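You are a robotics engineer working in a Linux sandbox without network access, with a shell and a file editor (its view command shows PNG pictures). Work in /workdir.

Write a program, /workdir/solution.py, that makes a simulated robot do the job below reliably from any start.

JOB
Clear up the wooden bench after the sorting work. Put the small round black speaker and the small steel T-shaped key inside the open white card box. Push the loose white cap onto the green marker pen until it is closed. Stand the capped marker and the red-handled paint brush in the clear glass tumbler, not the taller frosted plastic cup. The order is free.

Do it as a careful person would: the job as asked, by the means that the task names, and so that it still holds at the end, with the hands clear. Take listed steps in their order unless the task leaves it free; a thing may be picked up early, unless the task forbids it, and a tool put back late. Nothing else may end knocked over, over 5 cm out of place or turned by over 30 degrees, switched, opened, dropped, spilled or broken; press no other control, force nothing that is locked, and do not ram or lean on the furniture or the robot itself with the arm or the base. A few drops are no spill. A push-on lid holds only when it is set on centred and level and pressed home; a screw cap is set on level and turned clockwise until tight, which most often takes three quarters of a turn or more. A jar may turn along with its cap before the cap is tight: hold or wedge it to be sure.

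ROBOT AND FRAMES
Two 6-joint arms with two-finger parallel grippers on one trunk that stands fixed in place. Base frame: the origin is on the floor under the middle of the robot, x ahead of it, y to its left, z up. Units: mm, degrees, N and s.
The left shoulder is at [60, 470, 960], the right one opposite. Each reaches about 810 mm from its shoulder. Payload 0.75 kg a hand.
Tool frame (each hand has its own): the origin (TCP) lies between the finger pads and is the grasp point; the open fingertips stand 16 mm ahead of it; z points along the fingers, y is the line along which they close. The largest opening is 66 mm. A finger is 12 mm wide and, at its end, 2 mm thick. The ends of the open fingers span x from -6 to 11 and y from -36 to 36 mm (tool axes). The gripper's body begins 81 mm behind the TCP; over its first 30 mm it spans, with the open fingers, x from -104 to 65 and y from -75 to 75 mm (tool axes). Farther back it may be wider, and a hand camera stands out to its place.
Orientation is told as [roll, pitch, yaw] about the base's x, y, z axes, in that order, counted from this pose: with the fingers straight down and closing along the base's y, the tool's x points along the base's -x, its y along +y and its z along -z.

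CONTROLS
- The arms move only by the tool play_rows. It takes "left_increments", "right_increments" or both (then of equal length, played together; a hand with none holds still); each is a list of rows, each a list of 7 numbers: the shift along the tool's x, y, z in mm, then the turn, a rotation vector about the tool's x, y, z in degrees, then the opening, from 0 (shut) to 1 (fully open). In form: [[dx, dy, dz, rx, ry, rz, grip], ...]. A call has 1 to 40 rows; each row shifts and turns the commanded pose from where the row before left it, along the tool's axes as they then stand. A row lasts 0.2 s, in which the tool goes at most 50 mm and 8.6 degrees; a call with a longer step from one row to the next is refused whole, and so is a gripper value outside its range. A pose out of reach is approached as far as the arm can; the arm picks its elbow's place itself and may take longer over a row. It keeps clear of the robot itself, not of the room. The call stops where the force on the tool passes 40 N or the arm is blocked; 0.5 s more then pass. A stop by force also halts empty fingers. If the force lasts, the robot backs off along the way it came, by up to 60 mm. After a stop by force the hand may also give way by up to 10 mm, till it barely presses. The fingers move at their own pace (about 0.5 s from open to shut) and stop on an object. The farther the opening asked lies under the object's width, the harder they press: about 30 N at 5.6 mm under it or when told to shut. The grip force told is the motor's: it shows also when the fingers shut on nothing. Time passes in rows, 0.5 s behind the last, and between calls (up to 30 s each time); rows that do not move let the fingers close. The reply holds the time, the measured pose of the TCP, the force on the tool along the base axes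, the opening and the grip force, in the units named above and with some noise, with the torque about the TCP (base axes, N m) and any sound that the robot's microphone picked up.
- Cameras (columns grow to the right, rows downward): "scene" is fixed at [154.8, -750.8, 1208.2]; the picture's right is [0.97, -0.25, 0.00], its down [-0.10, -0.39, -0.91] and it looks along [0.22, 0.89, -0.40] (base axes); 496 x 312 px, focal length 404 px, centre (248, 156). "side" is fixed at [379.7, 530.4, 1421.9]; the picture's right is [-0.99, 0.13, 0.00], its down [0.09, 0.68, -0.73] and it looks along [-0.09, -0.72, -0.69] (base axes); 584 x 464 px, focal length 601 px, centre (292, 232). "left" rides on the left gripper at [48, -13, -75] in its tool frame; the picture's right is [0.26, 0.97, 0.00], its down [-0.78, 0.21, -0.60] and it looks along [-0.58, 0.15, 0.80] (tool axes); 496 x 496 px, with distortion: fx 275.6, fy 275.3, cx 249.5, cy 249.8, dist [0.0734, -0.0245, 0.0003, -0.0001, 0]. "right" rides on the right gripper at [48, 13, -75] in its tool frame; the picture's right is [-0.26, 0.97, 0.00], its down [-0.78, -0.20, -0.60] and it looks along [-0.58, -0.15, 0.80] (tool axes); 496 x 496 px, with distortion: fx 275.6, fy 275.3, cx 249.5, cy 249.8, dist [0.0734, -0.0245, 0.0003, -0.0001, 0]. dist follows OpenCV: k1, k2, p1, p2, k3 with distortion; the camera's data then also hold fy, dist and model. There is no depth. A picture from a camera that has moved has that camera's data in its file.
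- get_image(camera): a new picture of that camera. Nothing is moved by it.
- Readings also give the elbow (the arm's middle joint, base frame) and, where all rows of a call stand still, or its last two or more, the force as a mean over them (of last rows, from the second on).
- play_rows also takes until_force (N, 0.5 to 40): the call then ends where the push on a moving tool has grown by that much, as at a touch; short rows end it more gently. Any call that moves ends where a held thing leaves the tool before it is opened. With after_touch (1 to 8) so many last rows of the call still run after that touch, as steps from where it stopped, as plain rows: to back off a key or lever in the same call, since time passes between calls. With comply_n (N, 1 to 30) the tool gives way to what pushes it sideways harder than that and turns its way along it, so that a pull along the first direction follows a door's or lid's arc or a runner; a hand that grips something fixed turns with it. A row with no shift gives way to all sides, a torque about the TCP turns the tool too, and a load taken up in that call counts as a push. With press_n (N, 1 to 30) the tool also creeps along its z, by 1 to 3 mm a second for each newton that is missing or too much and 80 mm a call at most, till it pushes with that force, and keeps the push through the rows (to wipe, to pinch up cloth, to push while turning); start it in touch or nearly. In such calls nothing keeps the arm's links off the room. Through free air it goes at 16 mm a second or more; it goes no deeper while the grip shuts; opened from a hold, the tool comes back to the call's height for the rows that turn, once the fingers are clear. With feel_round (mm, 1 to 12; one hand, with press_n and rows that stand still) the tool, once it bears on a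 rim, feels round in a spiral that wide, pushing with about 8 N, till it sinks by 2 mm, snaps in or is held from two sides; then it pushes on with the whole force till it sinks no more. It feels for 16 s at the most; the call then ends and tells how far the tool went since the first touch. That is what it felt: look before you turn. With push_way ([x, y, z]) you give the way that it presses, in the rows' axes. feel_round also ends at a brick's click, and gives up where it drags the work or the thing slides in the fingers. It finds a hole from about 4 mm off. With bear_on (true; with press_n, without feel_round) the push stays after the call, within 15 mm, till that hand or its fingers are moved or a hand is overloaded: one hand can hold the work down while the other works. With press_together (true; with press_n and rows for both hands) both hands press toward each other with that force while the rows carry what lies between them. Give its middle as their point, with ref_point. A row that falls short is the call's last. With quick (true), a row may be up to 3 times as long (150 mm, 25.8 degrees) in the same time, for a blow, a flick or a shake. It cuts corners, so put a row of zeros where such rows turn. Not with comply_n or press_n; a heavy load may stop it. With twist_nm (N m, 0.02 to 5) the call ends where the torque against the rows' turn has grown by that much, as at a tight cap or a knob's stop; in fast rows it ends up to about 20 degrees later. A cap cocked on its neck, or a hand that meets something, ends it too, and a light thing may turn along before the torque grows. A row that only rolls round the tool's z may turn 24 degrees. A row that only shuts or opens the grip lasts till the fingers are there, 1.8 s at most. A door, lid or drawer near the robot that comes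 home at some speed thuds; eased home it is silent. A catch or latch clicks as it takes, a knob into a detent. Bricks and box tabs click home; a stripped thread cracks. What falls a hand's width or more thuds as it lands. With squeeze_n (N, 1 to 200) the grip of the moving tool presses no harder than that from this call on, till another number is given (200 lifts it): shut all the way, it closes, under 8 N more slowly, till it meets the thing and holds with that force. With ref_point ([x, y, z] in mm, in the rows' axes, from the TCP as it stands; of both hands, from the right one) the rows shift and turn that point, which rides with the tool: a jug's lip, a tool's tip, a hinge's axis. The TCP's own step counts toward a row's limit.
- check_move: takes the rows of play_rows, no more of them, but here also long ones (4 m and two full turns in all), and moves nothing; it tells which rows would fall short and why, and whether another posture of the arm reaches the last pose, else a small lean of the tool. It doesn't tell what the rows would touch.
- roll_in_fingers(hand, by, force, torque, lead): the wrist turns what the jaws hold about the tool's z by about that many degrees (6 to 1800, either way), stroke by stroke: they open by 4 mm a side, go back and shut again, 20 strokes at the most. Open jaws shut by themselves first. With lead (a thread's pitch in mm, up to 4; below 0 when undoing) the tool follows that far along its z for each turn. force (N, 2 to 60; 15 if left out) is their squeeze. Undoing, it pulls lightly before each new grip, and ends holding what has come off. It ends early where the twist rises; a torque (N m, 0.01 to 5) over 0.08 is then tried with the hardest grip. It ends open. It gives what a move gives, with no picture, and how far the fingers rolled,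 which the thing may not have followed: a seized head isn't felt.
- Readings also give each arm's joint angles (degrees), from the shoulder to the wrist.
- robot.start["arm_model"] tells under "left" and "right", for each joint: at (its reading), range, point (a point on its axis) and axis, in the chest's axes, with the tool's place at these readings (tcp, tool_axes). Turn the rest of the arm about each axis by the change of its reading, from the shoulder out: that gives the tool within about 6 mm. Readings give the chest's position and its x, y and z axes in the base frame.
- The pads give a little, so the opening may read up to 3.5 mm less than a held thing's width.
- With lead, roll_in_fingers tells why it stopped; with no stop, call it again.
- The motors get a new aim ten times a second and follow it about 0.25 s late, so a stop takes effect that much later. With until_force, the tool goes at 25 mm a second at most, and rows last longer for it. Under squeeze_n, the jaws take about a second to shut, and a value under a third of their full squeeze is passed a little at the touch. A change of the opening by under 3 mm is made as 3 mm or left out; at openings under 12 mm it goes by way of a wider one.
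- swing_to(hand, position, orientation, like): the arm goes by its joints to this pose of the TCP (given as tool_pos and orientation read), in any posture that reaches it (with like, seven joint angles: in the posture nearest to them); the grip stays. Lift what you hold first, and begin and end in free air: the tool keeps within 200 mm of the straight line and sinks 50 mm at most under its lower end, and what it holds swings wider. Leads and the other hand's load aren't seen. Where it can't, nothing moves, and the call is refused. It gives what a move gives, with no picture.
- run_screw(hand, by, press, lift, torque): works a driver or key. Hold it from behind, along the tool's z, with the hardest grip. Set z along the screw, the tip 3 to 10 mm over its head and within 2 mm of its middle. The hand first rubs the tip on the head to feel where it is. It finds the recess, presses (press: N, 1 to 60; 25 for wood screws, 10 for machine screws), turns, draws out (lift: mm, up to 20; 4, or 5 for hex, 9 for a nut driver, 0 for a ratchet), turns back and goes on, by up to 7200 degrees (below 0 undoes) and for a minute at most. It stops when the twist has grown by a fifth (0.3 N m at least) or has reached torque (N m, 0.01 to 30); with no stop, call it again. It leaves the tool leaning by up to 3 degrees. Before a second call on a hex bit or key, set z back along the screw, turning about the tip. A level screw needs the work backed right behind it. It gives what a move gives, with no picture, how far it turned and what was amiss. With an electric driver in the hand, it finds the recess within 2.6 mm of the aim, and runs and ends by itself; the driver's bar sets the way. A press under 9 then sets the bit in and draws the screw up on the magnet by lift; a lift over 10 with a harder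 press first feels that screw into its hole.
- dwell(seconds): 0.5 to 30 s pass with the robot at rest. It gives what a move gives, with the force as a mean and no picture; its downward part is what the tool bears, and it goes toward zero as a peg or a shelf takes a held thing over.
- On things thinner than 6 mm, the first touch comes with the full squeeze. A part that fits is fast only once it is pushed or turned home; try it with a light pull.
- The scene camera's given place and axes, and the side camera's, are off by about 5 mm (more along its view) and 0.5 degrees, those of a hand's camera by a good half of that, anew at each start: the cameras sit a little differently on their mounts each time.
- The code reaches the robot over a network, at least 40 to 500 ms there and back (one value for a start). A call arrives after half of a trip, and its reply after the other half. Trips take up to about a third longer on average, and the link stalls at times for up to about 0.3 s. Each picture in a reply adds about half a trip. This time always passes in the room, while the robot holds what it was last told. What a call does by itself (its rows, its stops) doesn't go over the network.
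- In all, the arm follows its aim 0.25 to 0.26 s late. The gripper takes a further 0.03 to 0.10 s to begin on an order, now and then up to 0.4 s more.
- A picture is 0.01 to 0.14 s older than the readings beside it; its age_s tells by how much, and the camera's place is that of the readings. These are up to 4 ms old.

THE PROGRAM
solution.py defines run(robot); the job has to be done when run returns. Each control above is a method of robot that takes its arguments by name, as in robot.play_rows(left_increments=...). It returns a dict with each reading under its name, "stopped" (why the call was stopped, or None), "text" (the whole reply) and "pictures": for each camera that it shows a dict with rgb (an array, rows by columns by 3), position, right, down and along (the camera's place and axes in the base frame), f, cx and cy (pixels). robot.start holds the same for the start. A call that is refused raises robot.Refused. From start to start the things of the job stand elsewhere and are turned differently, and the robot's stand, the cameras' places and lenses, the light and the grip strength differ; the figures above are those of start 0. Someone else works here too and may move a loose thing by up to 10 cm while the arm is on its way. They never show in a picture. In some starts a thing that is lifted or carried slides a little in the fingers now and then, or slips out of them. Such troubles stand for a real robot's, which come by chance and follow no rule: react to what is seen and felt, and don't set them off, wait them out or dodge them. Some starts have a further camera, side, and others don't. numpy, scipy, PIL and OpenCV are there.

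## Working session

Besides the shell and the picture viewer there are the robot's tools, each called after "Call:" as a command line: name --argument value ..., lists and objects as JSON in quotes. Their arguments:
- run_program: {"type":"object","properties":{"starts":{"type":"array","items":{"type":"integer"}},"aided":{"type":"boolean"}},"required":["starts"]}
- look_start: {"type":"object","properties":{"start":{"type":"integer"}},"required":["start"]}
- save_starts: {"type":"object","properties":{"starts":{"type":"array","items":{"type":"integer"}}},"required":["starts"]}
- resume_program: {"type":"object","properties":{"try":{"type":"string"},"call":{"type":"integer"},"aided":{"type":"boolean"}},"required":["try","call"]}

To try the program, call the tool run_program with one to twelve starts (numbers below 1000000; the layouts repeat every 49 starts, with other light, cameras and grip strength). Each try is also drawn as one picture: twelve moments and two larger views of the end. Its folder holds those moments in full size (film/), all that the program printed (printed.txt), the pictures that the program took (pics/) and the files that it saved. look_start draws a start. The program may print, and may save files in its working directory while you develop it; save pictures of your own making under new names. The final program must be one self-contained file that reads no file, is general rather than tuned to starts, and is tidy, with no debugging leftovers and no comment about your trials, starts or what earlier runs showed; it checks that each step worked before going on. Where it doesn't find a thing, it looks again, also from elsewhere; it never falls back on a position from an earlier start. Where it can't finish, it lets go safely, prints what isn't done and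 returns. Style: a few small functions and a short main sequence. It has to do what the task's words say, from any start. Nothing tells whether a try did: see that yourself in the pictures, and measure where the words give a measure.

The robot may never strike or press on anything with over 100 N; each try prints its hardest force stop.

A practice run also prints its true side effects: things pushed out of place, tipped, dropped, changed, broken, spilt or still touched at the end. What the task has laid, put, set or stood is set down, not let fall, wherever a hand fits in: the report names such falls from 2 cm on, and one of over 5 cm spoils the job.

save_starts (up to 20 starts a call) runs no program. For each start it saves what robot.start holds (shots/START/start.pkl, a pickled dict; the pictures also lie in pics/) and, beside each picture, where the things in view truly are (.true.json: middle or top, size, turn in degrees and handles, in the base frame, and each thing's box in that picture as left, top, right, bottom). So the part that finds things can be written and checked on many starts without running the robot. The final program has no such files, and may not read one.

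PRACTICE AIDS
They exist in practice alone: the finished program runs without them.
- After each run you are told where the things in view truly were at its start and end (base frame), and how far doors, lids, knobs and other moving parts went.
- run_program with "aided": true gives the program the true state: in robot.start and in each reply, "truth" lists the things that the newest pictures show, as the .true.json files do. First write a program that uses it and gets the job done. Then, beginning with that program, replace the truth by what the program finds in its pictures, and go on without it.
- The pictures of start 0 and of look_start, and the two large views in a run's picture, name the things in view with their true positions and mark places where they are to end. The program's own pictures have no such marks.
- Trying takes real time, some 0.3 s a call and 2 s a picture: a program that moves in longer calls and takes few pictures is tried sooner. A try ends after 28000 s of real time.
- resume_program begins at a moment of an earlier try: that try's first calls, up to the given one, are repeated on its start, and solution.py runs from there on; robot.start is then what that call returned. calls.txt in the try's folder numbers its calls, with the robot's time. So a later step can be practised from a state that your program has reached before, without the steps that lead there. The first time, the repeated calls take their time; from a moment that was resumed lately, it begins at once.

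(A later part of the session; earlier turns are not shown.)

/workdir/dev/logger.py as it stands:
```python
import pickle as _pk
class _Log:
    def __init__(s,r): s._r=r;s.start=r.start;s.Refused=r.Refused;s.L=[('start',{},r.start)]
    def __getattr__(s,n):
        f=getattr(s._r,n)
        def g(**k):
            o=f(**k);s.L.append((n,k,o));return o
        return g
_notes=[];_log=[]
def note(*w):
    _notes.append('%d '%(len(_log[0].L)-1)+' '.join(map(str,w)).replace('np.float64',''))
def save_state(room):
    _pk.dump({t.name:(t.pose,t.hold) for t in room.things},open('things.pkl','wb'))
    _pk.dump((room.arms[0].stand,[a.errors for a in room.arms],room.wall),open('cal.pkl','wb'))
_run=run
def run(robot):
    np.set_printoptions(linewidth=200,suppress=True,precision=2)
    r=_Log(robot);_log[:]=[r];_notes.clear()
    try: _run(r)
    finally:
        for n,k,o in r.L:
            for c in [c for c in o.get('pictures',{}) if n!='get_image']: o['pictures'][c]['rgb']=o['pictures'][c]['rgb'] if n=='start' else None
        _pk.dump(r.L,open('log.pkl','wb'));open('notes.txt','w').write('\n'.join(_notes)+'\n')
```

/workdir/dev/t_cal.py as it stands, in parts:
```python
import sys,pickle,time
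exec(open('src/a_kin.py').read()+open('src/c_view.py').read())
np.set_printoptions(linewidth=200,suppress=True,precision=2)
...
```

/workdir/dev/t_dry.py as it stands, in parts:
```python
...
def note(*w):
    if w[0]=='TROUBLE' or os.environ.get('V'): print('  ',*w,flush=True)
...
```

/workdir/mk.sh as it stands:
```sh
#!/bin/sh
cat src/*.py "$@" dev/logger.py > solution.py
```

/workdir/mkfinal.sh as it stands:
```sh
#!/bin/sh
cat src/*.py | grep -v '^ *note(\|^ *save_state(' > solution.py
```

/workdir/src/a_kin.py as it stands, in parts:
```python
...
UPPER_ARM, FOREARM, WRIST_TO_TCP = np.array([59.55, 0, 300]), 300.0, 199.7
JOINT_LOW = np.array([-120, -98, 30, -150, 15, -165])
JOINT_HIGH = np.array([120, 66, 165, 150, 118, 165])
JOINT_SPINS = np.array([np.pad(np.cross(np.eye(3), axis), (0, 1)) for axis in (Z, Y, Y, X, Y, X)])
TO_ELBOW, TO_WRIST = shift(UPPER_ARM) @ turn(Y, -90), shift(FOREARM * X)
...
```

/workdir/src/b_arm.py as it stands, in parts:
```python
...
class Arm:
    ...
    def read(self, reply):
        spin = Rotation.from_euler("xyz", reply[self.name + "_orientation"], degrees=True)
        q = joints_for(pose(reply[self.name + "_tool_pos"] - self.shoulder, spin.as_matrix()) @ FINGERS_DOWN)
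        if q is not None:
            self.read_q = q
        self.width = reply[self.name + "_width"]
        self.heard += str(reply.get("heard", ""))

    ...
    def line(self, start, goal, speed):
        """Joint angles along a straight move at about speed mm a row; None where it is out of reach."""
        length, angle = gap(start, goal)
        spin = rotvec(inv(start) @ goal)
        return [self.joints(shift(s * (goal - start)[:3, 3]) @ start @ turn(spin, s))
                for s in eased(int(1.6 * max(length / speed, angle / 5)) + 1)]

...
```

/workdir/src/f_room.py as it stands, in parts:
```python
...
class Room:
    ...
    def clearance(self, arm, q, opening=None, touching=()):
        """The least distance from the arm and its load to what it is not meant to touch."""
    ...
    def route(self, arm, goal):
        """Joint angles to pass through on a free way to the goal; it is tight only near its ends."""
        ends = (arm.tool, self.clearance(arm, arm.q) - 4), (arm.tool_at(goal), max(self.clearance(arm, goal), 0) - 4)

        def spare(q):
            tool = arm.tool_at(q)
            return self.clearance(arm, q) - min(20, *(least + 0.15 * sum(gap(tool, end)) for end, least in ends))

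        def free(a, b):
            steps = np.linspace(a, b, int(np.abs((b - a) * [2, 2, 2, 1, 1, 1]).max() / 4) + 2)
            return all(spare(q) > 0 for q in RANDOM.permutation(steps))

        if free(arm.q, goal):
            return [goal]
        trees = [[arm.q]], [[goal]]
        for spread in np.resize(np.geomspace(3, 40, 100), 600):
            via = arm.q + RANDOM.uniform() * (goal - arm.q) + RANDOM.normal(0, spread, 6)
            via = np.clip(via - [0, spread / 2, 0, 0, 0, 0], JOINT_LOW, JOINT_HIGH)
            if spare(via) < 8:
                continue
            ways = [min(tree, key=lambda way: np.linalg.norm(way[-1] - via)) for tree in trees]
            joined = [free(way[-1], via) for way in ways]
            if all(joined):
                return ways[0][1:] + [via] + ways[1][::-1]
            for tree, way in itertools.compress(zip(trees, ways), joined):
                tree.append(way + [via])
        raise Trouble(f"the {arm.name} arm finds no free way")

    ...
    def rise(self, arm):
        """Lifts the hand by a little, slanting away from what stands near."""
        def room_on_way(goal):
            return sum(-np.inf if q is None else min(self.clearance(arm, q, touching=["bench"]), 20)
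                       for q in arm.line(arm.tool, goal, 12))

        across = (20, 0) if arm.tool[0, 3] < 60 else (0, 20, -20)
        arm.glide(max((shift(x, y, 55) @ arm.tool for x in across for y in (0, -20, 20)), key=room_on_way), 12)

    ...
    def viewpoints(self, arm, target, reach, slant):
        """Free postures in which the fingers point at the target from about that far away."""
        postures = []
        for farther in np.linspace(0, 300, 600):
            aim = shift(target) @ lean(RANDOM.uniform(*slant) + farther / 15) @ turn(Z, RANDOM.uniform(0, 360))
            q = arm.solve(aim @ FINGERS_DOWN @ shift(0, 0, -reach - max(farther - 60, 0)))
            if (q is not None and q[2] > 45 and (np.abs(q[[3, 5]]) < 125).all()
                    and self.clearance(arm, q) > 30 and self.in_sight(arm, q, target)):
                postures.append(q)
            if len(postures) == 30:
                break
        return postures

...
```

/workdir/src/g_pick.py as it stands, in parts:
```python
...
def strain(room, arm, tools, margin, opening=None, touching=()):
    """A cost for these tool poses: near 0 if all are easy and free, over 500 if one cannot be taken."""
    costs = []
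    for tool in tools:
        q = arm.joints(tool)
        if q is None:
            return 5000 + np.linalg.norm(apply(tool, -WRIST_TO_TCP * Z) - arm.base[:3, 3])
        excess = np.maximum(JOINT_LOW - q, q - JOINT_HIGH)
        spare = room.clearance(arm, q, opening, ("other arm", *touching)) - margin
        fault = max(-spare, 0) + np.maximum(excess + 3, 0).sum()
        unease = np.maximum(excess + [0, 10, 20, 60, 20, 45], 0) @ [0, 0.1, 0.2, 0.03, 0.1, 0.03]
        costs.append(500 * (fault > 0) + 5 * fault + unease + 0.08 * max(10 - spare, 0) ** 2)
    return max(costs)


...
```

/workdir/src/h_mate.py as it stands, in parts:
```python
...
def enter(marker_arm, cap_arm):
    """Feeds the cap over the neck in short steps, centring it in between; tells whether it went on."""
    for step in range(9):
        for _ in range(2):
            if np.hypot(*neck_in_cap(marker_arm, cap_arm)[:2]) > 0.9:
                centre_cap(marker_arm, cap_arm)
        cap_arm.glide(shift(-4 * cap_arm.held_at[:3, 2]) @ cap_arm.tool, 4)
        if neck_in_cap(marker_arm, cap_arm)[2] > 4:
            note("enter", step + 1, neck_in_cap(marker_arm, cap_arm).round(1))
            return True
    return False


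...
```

```bash
cd /workdir; export OMP_NUM_THREADS=1; mkdir -p old/c7; cp src/* old/c7/; python3 - <<'E'
import re
def sub(f,a,b):
    s=open(f).read();assert s.count(a)==1,(f,a,s.count(a));open(f,'w').write(s.replace(a,b))
sub('src/a_kin.py',"JOINT_LOW = np.array([-120, -98, 30, -150, 15, -165])\n","JOINT_LOW = np.array([-120, -98, 36, -150, 15, -165])\n")
sub('src/a_kin.py',"JOINT_SPINS =","WELL_BENT = 50  # with a straighter elbow, the joints' friction reads as a large force\nJOINT_SPINS =")
sub('src/f_room.py','''        """Lifts the hand by a little, slanting away from what stands near."""
        def room_on_way(goal):
            return sum(-np.inf if q is None else min(self.clearance(arm, q, touching=["bench"]), 20)
                       for q in arm.line(arm.tool, goal, 12))
''','''        """Lifts the hand by a little, slanting away from what stands near and keeping the elbow bent."""
        def room_on_way(goal):
            return np.mean([-np.inf if q is None else min(self.clearance(arm, q, touching=["bench"]), 20)
                            + min(q[2], WELL_BENT) for q in arm.line(arm.tool, goal, 12)])
''')
sub('src/f_room.py',"            if spare(via) < 8:\n","            if via[2] < WELL_BENT or spare(via) < 8:\n")
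sub('src/f_room.py',"q[2] > 45 and","q[2] > WELL_BENT and")
sub('src/g_pick.py',"excess + [0, 10, 20, 60, 20, 45]","excess + [0, 10, 18, 60, 20, 45]")
sub('src/h_mate.py','for step in range(9):','for _ in range(9):')
sub('src/h_mate.py','note("enter", step + 1, ','note("enter", ')
E
cat dev/t_dry.py; cat src/c_view.py
```

```text
# kinematic dry run of the whole job: perfect tracking, no vision
import sys
ARGS=sys.argv[1:];__name__='x';exec(open('dev/t_plan.py').read())
def note(*w):
    if w[0]=='TROUBLE' or os.environ.get('V'): print('  ',*w,flush=True)
ROOM=[None];WORST={}
def follow(self,path,other_path=None):
    room=ROOM[0]
    for arm,way in((self,path),(self.other,other_path)):
        if way:
            who=sys._getframe(1).f_code.co_name
            if who=='glide': who=sys._getframe(2).f_code.co_name
            if who in('travel','rise','put','reach_for'):
                c=min(room.clearance(arm,q,touching=('bench',)+(() if who!='reach_for' else (TARGET[0],))) for q in way[::2])
                if who=='travel' and c<3:
                    cs=[round(room.clearance(arm,q,touching=('bench',))) for q in way];q=way[int(np.argmin(cs))];B=arm.balls(q,arm.width)
                    print('   tight',arm.name,sys._getframe(2).f_code.co_name,sys._getframe(3).f_code.co_name,cs,{t.name:round((t.distance(B[:,:3])-B[:,3]).min()) for t in room.standing()},arm.tool[:3,3].round(),arm.tool[:3,2].round(1))
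                WORST[who]=min(WORST.get(who,99),round(c))
            arm.read_q=np.array(way[-1]);arm.width=arm.opening if arm.opening else arm.width
    STAT['rows']+=len(path)
Arm.follow=follow
TARGET=[None];STAT={'rows':0}
def grip(self,o):
    self.opening=o;self.width=o or TARGET[0].width(GRIPS[TARGET[0].name][0])
Arm.grip=grip
Room.picture=lambda s,a:type('V',(),dict(eye=apply(a.tool,CAMERA_PLACE)))
def confirm(room,thing,view): TARGET[0]=thing
def is_there(*a): return True
def fit_load(arm,view): return arm.held_at
def sight_joint(*a): pass
def enter(m,c): c.glide(in_line(m,c,14),6);return True
def press_home(*a): return True
def look_inside(room,th,ve):
    vs=[look_at(room,ve.middle,130,(15,40) if ve.name=='tumbler' else (0,25))]
    if ve.name=='tumbler' and vs[0]: vs.append(look_at(room,ve.middle,130,(15,40),vs))
    if None in vs: print('   no view',th.name)
    th.pose=settled(th,ve,1)
def search(room,th):
    look_at(room,th.last_pose[:3,3]*[1,1,0],230,(0,25));at=th.last_pose
    th.pose=shift(*apply(at,th.centre)[:2],0)@(turn(Z,heading_of(at)+90)@th.rests[-1] if is_lying(at) else th.rests[0])
def take_stock(room): pass
for s in map(int,ARGS):
    room=ROOM[0]=fake(s);t0=time.time();WORST.clear();STAT['rows']=0
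    _Room=Room;Room=lambda r:room
    for t in room.things:
        if t.pose is None and t.name!='capped marker': print('   missing',t.name)
    run(None);Room=_Room
    print(s,WORST,STAT,round(time.time()-t0),flush=True)
# ---------------------------------------------------------------- pictures and self-calibration

TONE_AXES = np.float32([[1 / 3, 1 / 3, 1 / 3], [1, -1, 0], [0, -1, 1]]).T  # light, red, blue
CALIBRATION_SPREAD = np.array([1, 1, 1, 3, 3, 3, 3, 3, 3, 0.25, 0.25, 0.25, 2, 2, 2, 0.2, 0.2])


class View:
    """A hand camera's picture, placed by its arm's present calibration."""

    def __init__(self, arm, picture):
        self.arm, self.read_q = arm, arm.read_q
        self.rgb = np.ascontiguousarray(picture["rgb"])
        self.tones = cv2.GaussianBlur(np.log(self.rgb + np.float32(12)) @ TONE_AXES, (0, 0), 0.7)
        axes = np.column_stack([picture["right"], picture["down"], picture["along"]])
        read = pose(picture["position"] - arm.shoulder, Rotation.from_matrix(axes).as_matrix())
        self.mount = inv(links(self.read_q)[2]) @ read
        self.focal = np.array([picture["f"], picture.get("fy", picture["f"])])
        self.centre = np.array([picture["cx"], picture["cy"]])
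        self.dist = np.array(picture.get("dist", np.zeros(5)), float)
        self.place()
        own = fingers(arm.width + 1)
        own[:, 1] -= 0.06 * np.sign(own[:, 1]) * np.minimum(own[:, 2], 0)
        balls = np.vstack([moved(arm.tool, own), arm.other.as_obstacle()])
        self.balls = moved(inv(self.camera), balls)
        self.free = self.free_pixels(moved(inv(self.camera), np.vstack([balls, arm.load_balls(arm.q, 6)])))

    def camera_for(self, errors):
        tool = self.arm.base_for(errors) @ links(self.read_q + errors[:6])[2]
        return tool @ shift(errors[6:9]) @ self.mount @ turn(errors[9:12])

    def place(self):
        self.camera = self.camera_for(self.arm.errors)
        self.eye = self.camera[:3, 3]

    def free_pixels(self, balls):
        """A mask of the pixels that show none of these balls."""
        size = self.rgb.shape[1::-1]
        grid = np.stack(np.meshgrid(*(np.arange(0.5, n, 2) for n in size)), -1)
        rays = unit(np.c_[self.undistort(grid), np.ones(grid.size // 2)])
        centres, radii = balls[:, :3], 1.15 * balls[:, 3:] + 1.5
        cones = centres / np.sqrt(np.maximum((centres ** 2).sum(1, keepdims=True) - radii ** 2, 1))
        clear = (np.float32(rays) @ np.float32(cones.T)).max(1) < 1
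        return cv2.resize(clear.reshape(grid.shape[:2]).astype(np.uint8), size)

    def shows(self, points):
        """Whether each point is in the picture with nothing of the robot in front of it."""
        local = apply(inv(self.camera), points)
        centres, radii = self.balls[:, :3], self.balls[:, 3]
        along = unit(local) @ centres.T
        last = np.clip(along, 0, np.linalg.norm(local, axis=1, keepdims=True) - 3)
        hidden = ((centres ** 2).sum(1) - 2 * last * along + last ** 2 < radii ** 2).any(1)
        pixels = self.project(points)
        return ~hidden & ((pixels > 3) & (pixels < np.subtract(self.rgb.shape[1::-1], 4))).all(1)

    def project(self, points):
        """Pixels of these points; far outside the picture for those out of view."""
        local = apply(inv(self.camera), points)
        flat = local[..., :2] / np.maximum(local[..., 2:], 1e-3)
        r2 = np.minimum((flat ** 2).sum(-1, keepdims=True), 2.5)
        pixels = flat * (1 + self.dist[0] * r2 + self.dist[1] * r2 ** 2) * self.focal + self.centre
        return np.clip(pixels, -2000, 2500)

    def sample(self, pixels):
        """The tones at these rows of pixels, and whether each is free."""
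        pixels = pixels.astype(np.float32)
        return (cv2.remap(self.tones, pixels, None, cv2.INTER_LINEAR, borderMode=cv2.BORDER_REPLICATE),
                cv2.remap(self.free, pixels, None, cv2.INTER_NEAREST) > 0)

    def undistort(self, pixels):
        flat = (np.reshape(pixels, (-1, 1, 2)) - self.centre) / self.focal
        return cv2.undistortPoints(flat, np.eye(3), self.dist).reshape(-1, 2)


def features(view):
    grey = cv2.GaussianBlur(cv2.cvtColor(view.rgb, cv2.COLOR_RGB2GRAY), (0, 0), 0.7)
    mask = cv2.erode(view.free, np.ones((9, 9)))
    sift = cv2.SIFT_create(1200, contrastThreshold=0.012, enable_precise_upscale=True)
    points, marks = sift.detectAndCompute(grey, mask)
    if len(points) < 10:
        return np.zeros((2, 2)), np.zeros((2, 128), np.float32)
    return view.undistort([p.pt for p in points]), np.sqrt(marks / marks.sum(1, keepdims=True))


def matches(first, second):
    """Index pairs of the features that two pictures share."""
    apart = 1 - first[1] @ second[1].T
    best, two = apart.argmin(1), np.partition(apart, 1, axis=1)
    mutual = apart.argmin(0)[best] == np.arange(len(best))
    found = np.nonzero(mutual & (two[:, 0] < 0.55 * two[:, 1]))[0]
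    if len(found) >= 12:
        _, fits = cv2.findEssentialMat(first[0][found], second[0][best[found]], np.eye(3),
                                       cv2.RANSAC, 0.99, 0.005, 200)
        if fits is not None and fits.sum() >= 12:
            return np.column_stack([found, best[found]])[fits[:, 0] > 0]
    return np.zeros((0, 2), int)


def sightings(views):
    """For each sighting of a landmark in three or more views: view, landmark, image point."""
    found = [features(view) for view in views]
    first = np.cumsum([0] + [len(f[0]) for f in found])
    pairs = np.vstack([matches(found[i], found[j]) + first[[i, j]]
                       for i, j in itertools.combinations(range(len(views)), 2)])
    graph = sparse.coo_matrix((np.ones(len(pairs)), pairs.T), shape=(first[-1],) * 2)
    mark = sparse.csgraph.connected_components(graph, directed=False)[1]
    seen_in = np.repeat(np.arange(len(views)), np.diff(first))
    distinct = np.bincount(np.unique(np.column_stack([mark, seen_in]), axis=0)[:, 0])
    keep = ((distinct >= 3) & (distinct == np.bincount(mark)))[mark]
    if keep.sum() < 200:
        raise Trouble("the hand cameras see too little to calibrate the arms")
    points = np.vstack([f[0] for f in found])
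    return seen_in[keep], np.unique(mark[keep], return_inverse=True)[1], points[keep]


def summed(index, values):
    out = np.zeros((index.max() + 1,) + values.shape[1:])
    np.add.at(out, index, values)
    return out


def triangulate(cameras, mark, flat):
    rays = unit(np.einsum("nij,nj->ni", cameras[:, :3, :3], np.c_[flat, np.ones(len(flat))]))
    across = 1.001 * np.eye(3) - rays[:, :, None] * rays[:, None]
    aim = across @ (cameras[:, :3, 3] + 400 * rays)[..., None]
    return np.linalg.solve(summed(mark, across), summed(mark, aim))[..., 0]


def camera_motion(view, arms):
    """How the camera shifts and turns (own axes; mm, rad) with each calibration value."""
    out = np.zeros((6, len(arms), len(CALIBRATION_SPREAD)))
    for k, step in enumerate(np.eye(len(CALIBRATION_SPREAD)) * 0.01):
        change = inv(view.camera) @ view.camera_for(view.arm.errors + step)
        spin = (change - change.T)[[2, 0, 1], [1, 2, 0]] / 2
        out[:, arms.index(view.arm), k] = np.r_[change[:3, 3], spin] / 0.01
    return out.reshape(6, -1)


def adjust(arms, views, seen_in, mark, flat, places, tolerance):
    """One robust Gauss-Newton step on the arms' errors and the landmarks; gives the misfits."""
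    cameras = np.array([view.camera for view in views])[seen_in]
    local = np.einsum("nji,nj->ni", cameras[:, :3, :3], places[mark] - cameras[:, :3, 3])
    depth, focal = np.maximum(local[:, 2:], 30), views[0].focal[0]
    miss = (local[:, :2] / depth - flat) * focal
    size = np.where(local[:, 2] > 60, np.linalg.norm(miss, axis=1), 1e3)
    weight = (1 / np.hypot(tolerance, size))[:, None, None]
    by_local = np.concatenate([np.tile(np.eye(2), (len(flat), 1, 1)),
                               -(local[:, :2] / depth)[..., None]], 2) * (focal / depth)[..., None]
    by_local, miss = by_local * weight, miss[..., None] * weight
    by_place = by_local @ cameras[:, :3, :3].transpose(0, 2, 1)
    by_error = np.concatenate([-by_local, np.cross(by_local, local[:, None])], 2)
    by_error = by_error @ np.array([camera_motion(view, arms) for view in views])[seen_in]
    own = np.linalg.inv(summed(mark, by_place.transpose(0, 2, 1) @ by_place) + np.eye(3) / 150 ** 2)
    shared = summed(mark, by_place.transpose(0, 2, 1) @ by_error)
    pull = summed(mark, by_place.transpose(0, 2, 1) @ miss)
    errors = np.concatenate([arm.errors for arm in arms])
    prior = np.tile(4 / CALIBRATION_SPREAD ** 2, len(arms))
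    by_error, tied = by_error.reshape(-1, len(errors)), (own @ shared).reshape(-1, len(errors))
    normal = by_error.T @ by_error + np.diag(prior) - tied.T @ shared.reshape(tied.shape)
    step = -np.linalg.solve(normal, by_error.T @ miss.ravel() + prior * errors - tied.T @ pull.ravel())
    places -= (own @ (pull + (shared @ step)[..., None]))[..., 0]
    for arm, value in zip(arms, (errors + step).reshape(len(arms), -1)):
        arm.set_errors(value)
    for view in views:
        view.place()
    return size


def calibrate(arms, views):
    """Finds the joints' zero errors and the cameras' seats; gives the well-seen landmarks."""
    seen_in, mark, flat = sightings(views)
    for tolerances in ([30, 30, 15, 8, 4], [4, 2, 2, 1, 1, 0.7, 0.7, 0.7]):
        places = triangulate(np.array([view.camera for view in views])[seen_in], mark, flat)
        for tolerance in tolerances:
            misfit = adjust(arms, views, seen_in, mark, flat, places, tolerance)
    if np.median(misfit) > 1.2:
        raise Trouble("the arms' calibration does not fit the pictures")
    rays = unit(places[mark] - np.array([view.eye for view in views])[seen_in])
    count = np.bincount(mark)
    parallax = 1 - np.linalg.norm(summed(mark, rays), axis=1) / count
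    return places[(summed(mark, misfit) / count < 1) & (parallax > 0.004)]
```

```bash
cd /workdir; cat src/d_things.py src/e_find.py
```

```text
# ---------------------------------------------------------------- the things' shapes

UPSIDE_DOWN, LYING = turn(X, 180), turn(X, 90)
ROUND = np.array([turn(Z, angle)[:2, 0] for angle in range(0, 360, 18)])
SQUARE = np.array([[1, 1], [-1, 1], [-1, -1], [1, -1]])
BEVELLED = np.array([[1, 0.5], [0.8, 1], [-0.8, 1], [-1, 0.5], [-1, -0.5], [-0.8, -1], [0.8, -1], [1, -0.5]])


class Part:
    """A cone or wedge along z between two half sizes; ink says how its outline shows."""

    def __init__(self, ink, low, high, size, top_size=None, ring=ROUND):
        self.ink = ink
        self.rings = np.array([np.c_[ring * half, np.full(len(ring), z)]
                               for z, half in ((low, size), (high, top_size or size))])
        self.corners = self.rings.reshape(-1, 3)

    def skin(self):
        """Points about 3 mm apart on the side walls."""
        def fill(a, b):
            return np.linspace(a, b, int(np.linalg.norm(a - b, axis=-1).max() / 3) + 2)
        return fill(*fill(self.rings, np.roll(self.rings, 1, 1)).swapaxes(0, 1)).reshape(-1, 3)


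class Thing:
    """A thing's shape and where it is: pose on the bench, or hold in the frame of a hand."""

    def __init__(self, name, parts, rests, turns=360):
        self.name, self.parts, self.turns = name, parts, turns
        self.pose = self.hold = self.last_pose = self.taken_from = None
        self.points = np.vstack([part.skin() for part in parts])
        self.half = np.ptp(self.points, axis=0) / 2
        self.centre = self.points.min(0) + self.half
        self.cells = np.rint(self.half / 2).astype(int) + 16
        empty = np.ones(2 * self.cells + 1, bool)
        empty[self.cell_of(self.points - self.centre)] = False
        self.distances = 2 * ndimage.distance_transform_edt(empty)
        self.samples = np.vstack([self.points[::len(self.points) // 60 + 1], *(part.corners for part in parts)])
        rests = [rest @ shift(-self.centre) for rest in rests]
        self.rests = [shift(0, 0, -apply(rest, self.points)[:, 2].min()) @ rest for rest in rests]

    @property
    def middle(self):
        return apply(self.pose, self.centre)

    def foot(self, at):
        """The middle of the thing's lowest part in this pose, at the height of its lowest point."""
        points = apply(at, self.points)
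        lowest = points[:, 2].min()
        return np.r_[points[points[:, 2] < lowest + 16, :2].mean(0), lowest]

    def cell_of(self, offsets):
        return tuple((np.minimum(np.maximum(offsets / 2, -self.cells), self.cells) + self.cells + 0.5).astype(int).T)

    def distance(self, points):
        """How far each point is from the surface, by a table of 2 mm cells around it."""
        offsets = (points - self.pose[:3, 3]) @ self.pose[:3, :3] - self.centre
        beyond = np.maximum(np.abs(offsets) - self.half, 0)
        return np.maximum(self.distances[self.cell_of(offsets)], np.sqrt(np.einsum("ij,ij->i", beyond, beyond)))

    def width(self, along):
        return 2 * self.points[np.abs(self.points[:, 2] - along) < 2, 0].max()


class Vessel(Thing):
    """A thing that takes others in, with the height of its floor.

    inner: a square one's half length and half width, a round one's radius at the floor and the rim.
    """

    def __init__(self, name, parts, turns, floor, inner):
        super().__init__(name, parts, [UPRIGHT], turns)
        self.floor, self.rim, self.inner = floor, self.points[:, 2].max(), np.array(inner)

    def room_left(self, points):
        """The least distance of these points, in the vessel's frame, from its walls; below 0 outside."""
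        if self.turns:
            return (self.inner - np.abs(points[:, :2])).min()
        return (np.interp(points[:, 2], [self.floor, self.rim], self.inner) - np.hypot(*points.T[:2])).min()

    def holds(self, thing):
        if self.pose is None or thing.pose is None:
            return False
        return self.room_left(thing.foot(inv(self.pose) @ thing.pose)[None]) > -2


def make_things():
    barrel = [Part("green", -53.5, -41.5, 8.5), Part("pale", -41.5, 16, 8.5), Part("green", 16, 30.5, 8.5)]
    stations = [(-84, 1.6), (-74, 6.5), (-60, 9.1), (-44, 9.4), (-18, 6.8), (-3, 8.5), (9, 14.6), (14.6, 14.6)]
    handle = [Part("red", low, high, (a, 4), (b, 4), SQUARE) for (low, a), (high, b) in zip(stations, stations[1:])]
    return [
        Thing("marker", barrel + [Part("pale", 33.5, 47.5, 5.4, 3.8), Part("green", 47.5, 54.5, 1.8, 0.9)], [LYING]),
        Thing("brush", handle + [Part("pale", 14.6, 47.4, (15.7, 6.5), ring=BEVELLED),
                                 Part("dark", 47.4, 84, (15.7, 5.5), (18.5, 5), BEVELLED)], [LYING]),
        Vessel("box", [Part("pale", 0, 58.4, (56.3, 36.5), ring=SQUARE),
                       Part("light line", 58.3, 58.3, (55.8, 35.6), ring=SQUARE)], 180, 2, (55, 35)),
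        Vessel("tumbler", [Part(None, 0, 92, 29, 37), Part("dark line", 92, 92, 39)], 0, 15, (27, 37)),
        Thing("cup", [Part("pale", 0, 126, 41, 29), Part(None, 126, 126.1, 29, 1)], [UPRIGHT], 0),
        Thing("speaker", [Part("dark", 0, 9, 10.5), Part("dark", 9, 12, 11, 20),
                          Part("dark", 12, 15, 20)], [UPRIGHT, UPSIDE_DOWN], 0),
        Thing("cap", [Part("pale", 0, 36, 8.5), Part("hole", 0, 0, 5.5)], [UPRIGHT, LYING]),
        Thing("key", [Part("steel", -30.5, -6.5, 1.7), Part("steel", -6.5, 24, 2.6, ring=SQUARE),
                      Part("dark", 24, 30, (12.4, 2.7), ring=SQUARE)], [LYING]),
        Thing("capped marker", barrel + [Part("pale", 33.5, 69.5, 8.5)], [LYING, UPRIGHT])]


# ---------------------------------------------------------------- fitting a shape to pictures

def edge_strength(ink, tones):
    """How much the rows of tones, from inside to outside, look like this ink's edge at each place."""
    inner, outer = np.roll(tones, 3, 1), np.roll(tones, -3, 1)
    if ink.endswith("line"):
        ridge = (tones - (np.roll(inner, 2, 1) + np.roll(outer, -2, 1)) / 2)[..., 0]
        strength = ridge * (2.5 if ink == "light line" else -2.5)
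    elif ink == "pale":
        strength = np.linalg.norm((inner - outer) * [1, 2.5, 2.5], axis=-1) - 0.08
    else:
        strength = (inner - outer) @ {"dark": -X, "hole": -X, "steel": [-1.5, -2, 2], "red": Y, "green": -Y}[ink]
    return np.maximum(strength / (np.abs(strength) + 0.25), -0.1)


def outline(thing, at, view):
    """For each part: its ink, points on its visible outline and their normals in the picture."""
    hulls = []
    for part in thing.parts:
        if part.ink:
            corners = apply(at, part.corners)
            pixels = view.project(corners)
            order = cv2.convexHull(pixels.astype(np.float32), returnPoints=False)[:, 0]
            sides = np.roll(pixels[order], -1, 0) - pixels[order]
            depth = np.linalg.norm(corners.mean(0) - view.eye)
            hulls.append((part.ink, corners[order], pixels[order], sides, depth))
    for ink, corners, pixels, sides, depth in hulls:
        run = np.r_[0, np.cumsum(np.linalg.norm(sides, axis=1))]
        steps = np.interp(np.arange(1, run[-1], max(3, run[-1] / 70)), run, np.arange(len(run)))
        side, share = steps.astype(int), steps[:, None] % 1
        points = corners[side] * (1 - share) + np.roll(corners, -1, 0)[side] * share
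        normals = unit(sides[side, ::-1] * [1, -1])
        outside = view.project(points) + 0.7 * normals
        shown = np.ones(len(points), bool)
        for its_ink, _, its_pixels, its_sides, its_depth in hulls:
            if its_pixels is not pixels and "line" not in ink + its_ink and (its_ink == ink or its_depth < depth):
                shown &= ((outside[:, None] - its_pixels) * its_sides[:, ::-1] * [1, -1]).sum(-1).max(1) > 0
        if shown.any():
            yield ink, points[shown], normals[shown]


def edge_evidence(thing, at, views, frame, reach):
    """For each outline point: the edge's strength along its normal, and its run with a change of pose."""
    rows, runs, inks, total = [], [], [], 1
    offsets = np.arange(-reach - 3, reach + 3.1, 0.5)
    for view in views:
        for ink, points, normals in outline(thing, at, view):
            pixels = view.project(points)
            tones = view.sample(pixels[:, None] + offsets[:, None] * normals[:, None])[0]
            seen = view.shows(points)
            slope = np.stack([((view.project(points + 0.1 * way) - pixels) * normals).sum(1) * 10
                              for way in frame[:3, :3].T], 1)
            rows.append(edge_strength(ink, tones)[seen, 6:-6])
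            runs.append(np.c_[slope, np.radians(np.cross(apply(inv(frame), points), slope))][seen])
            inks += [ink] * seen.sum()
            total += len(seen)
    return rows, runs, np.array(inks), len(inks) / total


def fit(thing, guess, views, frame, spread):
    """Shifts and turns the guess, along frame's axes by about spread, onto the edges in the views.

    Gives the pose, and the share of its outline that lies on an edge, for the worst shown ink.
    """
    for scale in (1, 0.3, 0.1):
        reach = int(np.clip(30 * scale, 3, 30))
        rows, runs, inks, seen = edge_evidence(thing, guess, views, frame, reach)
        if len(inks) < 12 or seen < 0.15:
            return guess, 0.0
        rows, runs, best = np.vstack(rows), np.vstack(runs), np.zeros(6)
        for step in np.outer([1, 0.5, 0.25, 0.1], spread) * scale:
            blur = np.sqrt(np.mean((runs * step) ** 2) * 6) / 2
            smooth = ndimage.gaussian_filter1d(rows, blur + 0.01, axis=1, mode="constant")
            trials = np.vstack([best, best + step * RANDOM.normal(size=(400, 6))])
            places = np.clip(np.rint(2 * (trials @ runs.T + reach)), 0, 4 * reach).astype(int)
            found = smooth[np.arange(len(rows)), places]
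            choice = np.argmax(found.mean(1) - 0.003 * ((trials / np.add(spread, 1e-6)) ** 2).sum(1))
            best = trials[choice]
        guess = frame @ shift(best[:3]) @ turn(best[3:]) @ inv(frame) @ guess
    peaks = (rows > 0.22) & (rows >= 0.92 * ndimage.maximum_filter1d(rows, 7, axis=1))
    slack = max(1, round(np.median(np.linalg.norm(runs[:, :3], axis=1))))
    support = ndimage.maximum_filter1d(peaks, 2 * slack + 1, axis=1)[np.arange(len(rows)), places[choice]]
    return guess, min(support[inks == ink].mean() for ink in set(inks) if np.mean(inks == ink) > 0.12)


def best_fit(fits):
    """Of pairs of a pose and its worth, the worthiest."""
    return max(fits, key=lambda found: found[1])


def fit_on_bench(thing, guess, views, spread, tipping=0):
    middle = apply(guess, thing.centre)
    return fit(thing, guess, views, shift(middle), [spread, spread, tipping, tipping, tipping, 1.5 * spread])


# ---------------------------------------------------------------- searching the bench

CELL = 2
GRID = np.stack(np.meshgrid(np.arange(-80.0, 440, CELL), np.arange(-500.0, 500, CELL), [0.0],
                            indexing="ij"), -1)[:, :, 0]


class Chart:
    """What some views show of the bench, as seen from straight above."""

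    def __init__(self, views, wall):
        self.views, self.wall, self.levels = views, wall, {}

    def tones(self, height):
        """The views' median tones, less the wood's, in a level plane; nan where none sees it."""
        if height not in self.levels:
            layers = [np.full(GRID.shape, np.nan, np.float32)]
            for view in self.views:
                tones, free = view.sample(view.project(GRID + height * Z))
                free &= np.linalg.norm(GRID - view.eye, axis=-1) < 2 * view.eye[2]
                wood = free & (GRID[..., 0] > 0) & (GRID[..., 0] < self.wall)
                if wood.sum() > 500:
                    layers.append(np.where(free[..., None], tones - np.median(tones[wood], 0), np.nan))
            middle = np.isfinite(layers).sum(0, keepdims=True) // 2
            self.levels[height] = np.take_along_axis(np.sort(layers, 0), middle, 0)[0]
        return self.levels[height]

    def ink(self, ink, height):
        """How much, from 0 to 1, each cell shows this ink on something of that height."""
        if ink.endswith("line") or ink == "steel":
            light = np.nan_to_num(self.tones(height if height > 20 else 5)[..., 0])
            thin = cv2.MORPH_TOPHAT if ink == "light line" else cv2.MORPH_BLACKHAT
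            return np.clip(4 * cv2.morphologyEx(light, thin, np.ones((5, 5))), 0, 1)
        amounts = []
        for level in (5, min(height, 58) if height > 20 else 5):
            light, red, blue = np.moveaxis(np.nan_to_num(self.tones(level)), -1, 0)
            amounts.append({"dark": (-light - 0.1) / 0.55, "red": red / 0.7, "green": -red / 0.7,
                            "pale": np.minimum((blue - red) / 0.18, 1.5 + 2 * light)}[ink])
        return np.clip(np.minimum(*amounts), 0, 1)

    def wood(self):
        light, red, blue = np.moveaxis(self.tones(5), -1, 0)
        return (red > -0.09) & (red < 0.25) & (blue > -0.09) & (blue < 0.1) & (light > -0.9)

    def edges(self):
        """The turn of the wood's strip, and the places of its front and back edge."""
        cells = GRID[self.wood() & (np.abs(GRID[..., 1]) < 350)]
        found = []
        for angle in np.arange(-12, 12, 0.25):
            counts, places = np.histogram(cells @ turn(Z, angle)[:3, 0], np.arange(-121, 480, CELL))
            rise = np.convolve(counts, [1] * 5 + [-1] * 5, "same")
            front = np.argmax(rise * (places[:-1] < 30))
            back = np.argmin(rise * (places[:-1] > self.wall - 40))
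            found.append((rise[front] - rise[back], angle, places[front], places[back]))
        return max(found)[1:]

    def candidates(self, thing, rest, count=6):
        """The poses in this rest at which the chart looks most like the thing."""
        height = round(apply(rest, thing.points)[:, 2].max())
        maps = {part.ink: self.ink(part.ink, height) for part in thing.parts if part.ink not in (None, "hole")}
        spins = [turn(Z, angle) @ rest for angle in range(0, max(thing.turns, 1), 10)]
        scores = np.array([[cv2.filter2D(shown, -1, stencil(thing, at, ink)) for ink, shown in maps.items()]
                           for at in spins])
        scores = (scores.mean(1) + scores.min(1)) / 2
        on_bench = (GRID[..., 0] > -8) & (GRID[..., 0] < self.wall - 5) & (np.abs(GRID[..., 1]) < 440)
        best = np.where(on_bench, scores.max(0), 0)
        for _ in range(count):
            cell = np.unravel_index(best.argmax(), best.shape)
            if best[cell] > 0.1:
                yield shift(GRID[cell]) @ spins[scores[:, cell[0], cell[1]].argmax()], best[cell]
            best[np.linalg.norm(GRID - GRID[cell], axis=-1) < 25] = 0


def stencil(thing, at, ink):
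    """A filter that answers with 1 to the top view of this ink's parts and to nothing around them."""
    half = int(np.abs(apply(at, thing.points)[:, :2]).max() / CELL) + 5
    inside = np.zeros((2 * half + 1,) * 2, np.uint8)
    for part in thing.parts:
        if part.ink == ink:
            hull = cv2.convexHull((16 * (apply(at, part.corners)[:, 1::-1] / CELL + half)).astype(np.int32))
            if ink.endswith("line"):
                cv2.polylines(inside, [hull], True, 255, 1, cv2.LINE_AA, 4)
            else:
                cv2.fillConvexPoly(inside, hull, 255, cv2.LINE_8, 4)
    around = cv2.dilate(inside, np.ones((9, 9))) - cv2.dilate(inside, np.ones((3, 3)))
    return inside / inside.sum() - 1.5 * around / around.sum()


def best_views(views, thing, at):
    """The few views that show this pose fully and from nearest."""
    points = apply(at, thing.samples)
    worth = [view.shows(points).mean() ** 3 / np.linalg.norm(view.eye - points[0])
             for view in views]
    return [views[k] for k in np.argsort(worth)[-5:]]
```

```bash
cd /workdir; export OMP_NUM_THREADS=1; ./mkfinal.sh; python3 dev/unused.py; awk 'length>118' solution.py | head; ./mk.sh; python3 -c "import ast;ast.parse(open('solution.py').read())"
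```

```text
once ['__getitem__']
undefined set()
[(22, 'identify'), (24, 'fit'), (24, 'outline'), (25, 'put_cap_on'), (27, 'route'), (28, 'adjust')]
```

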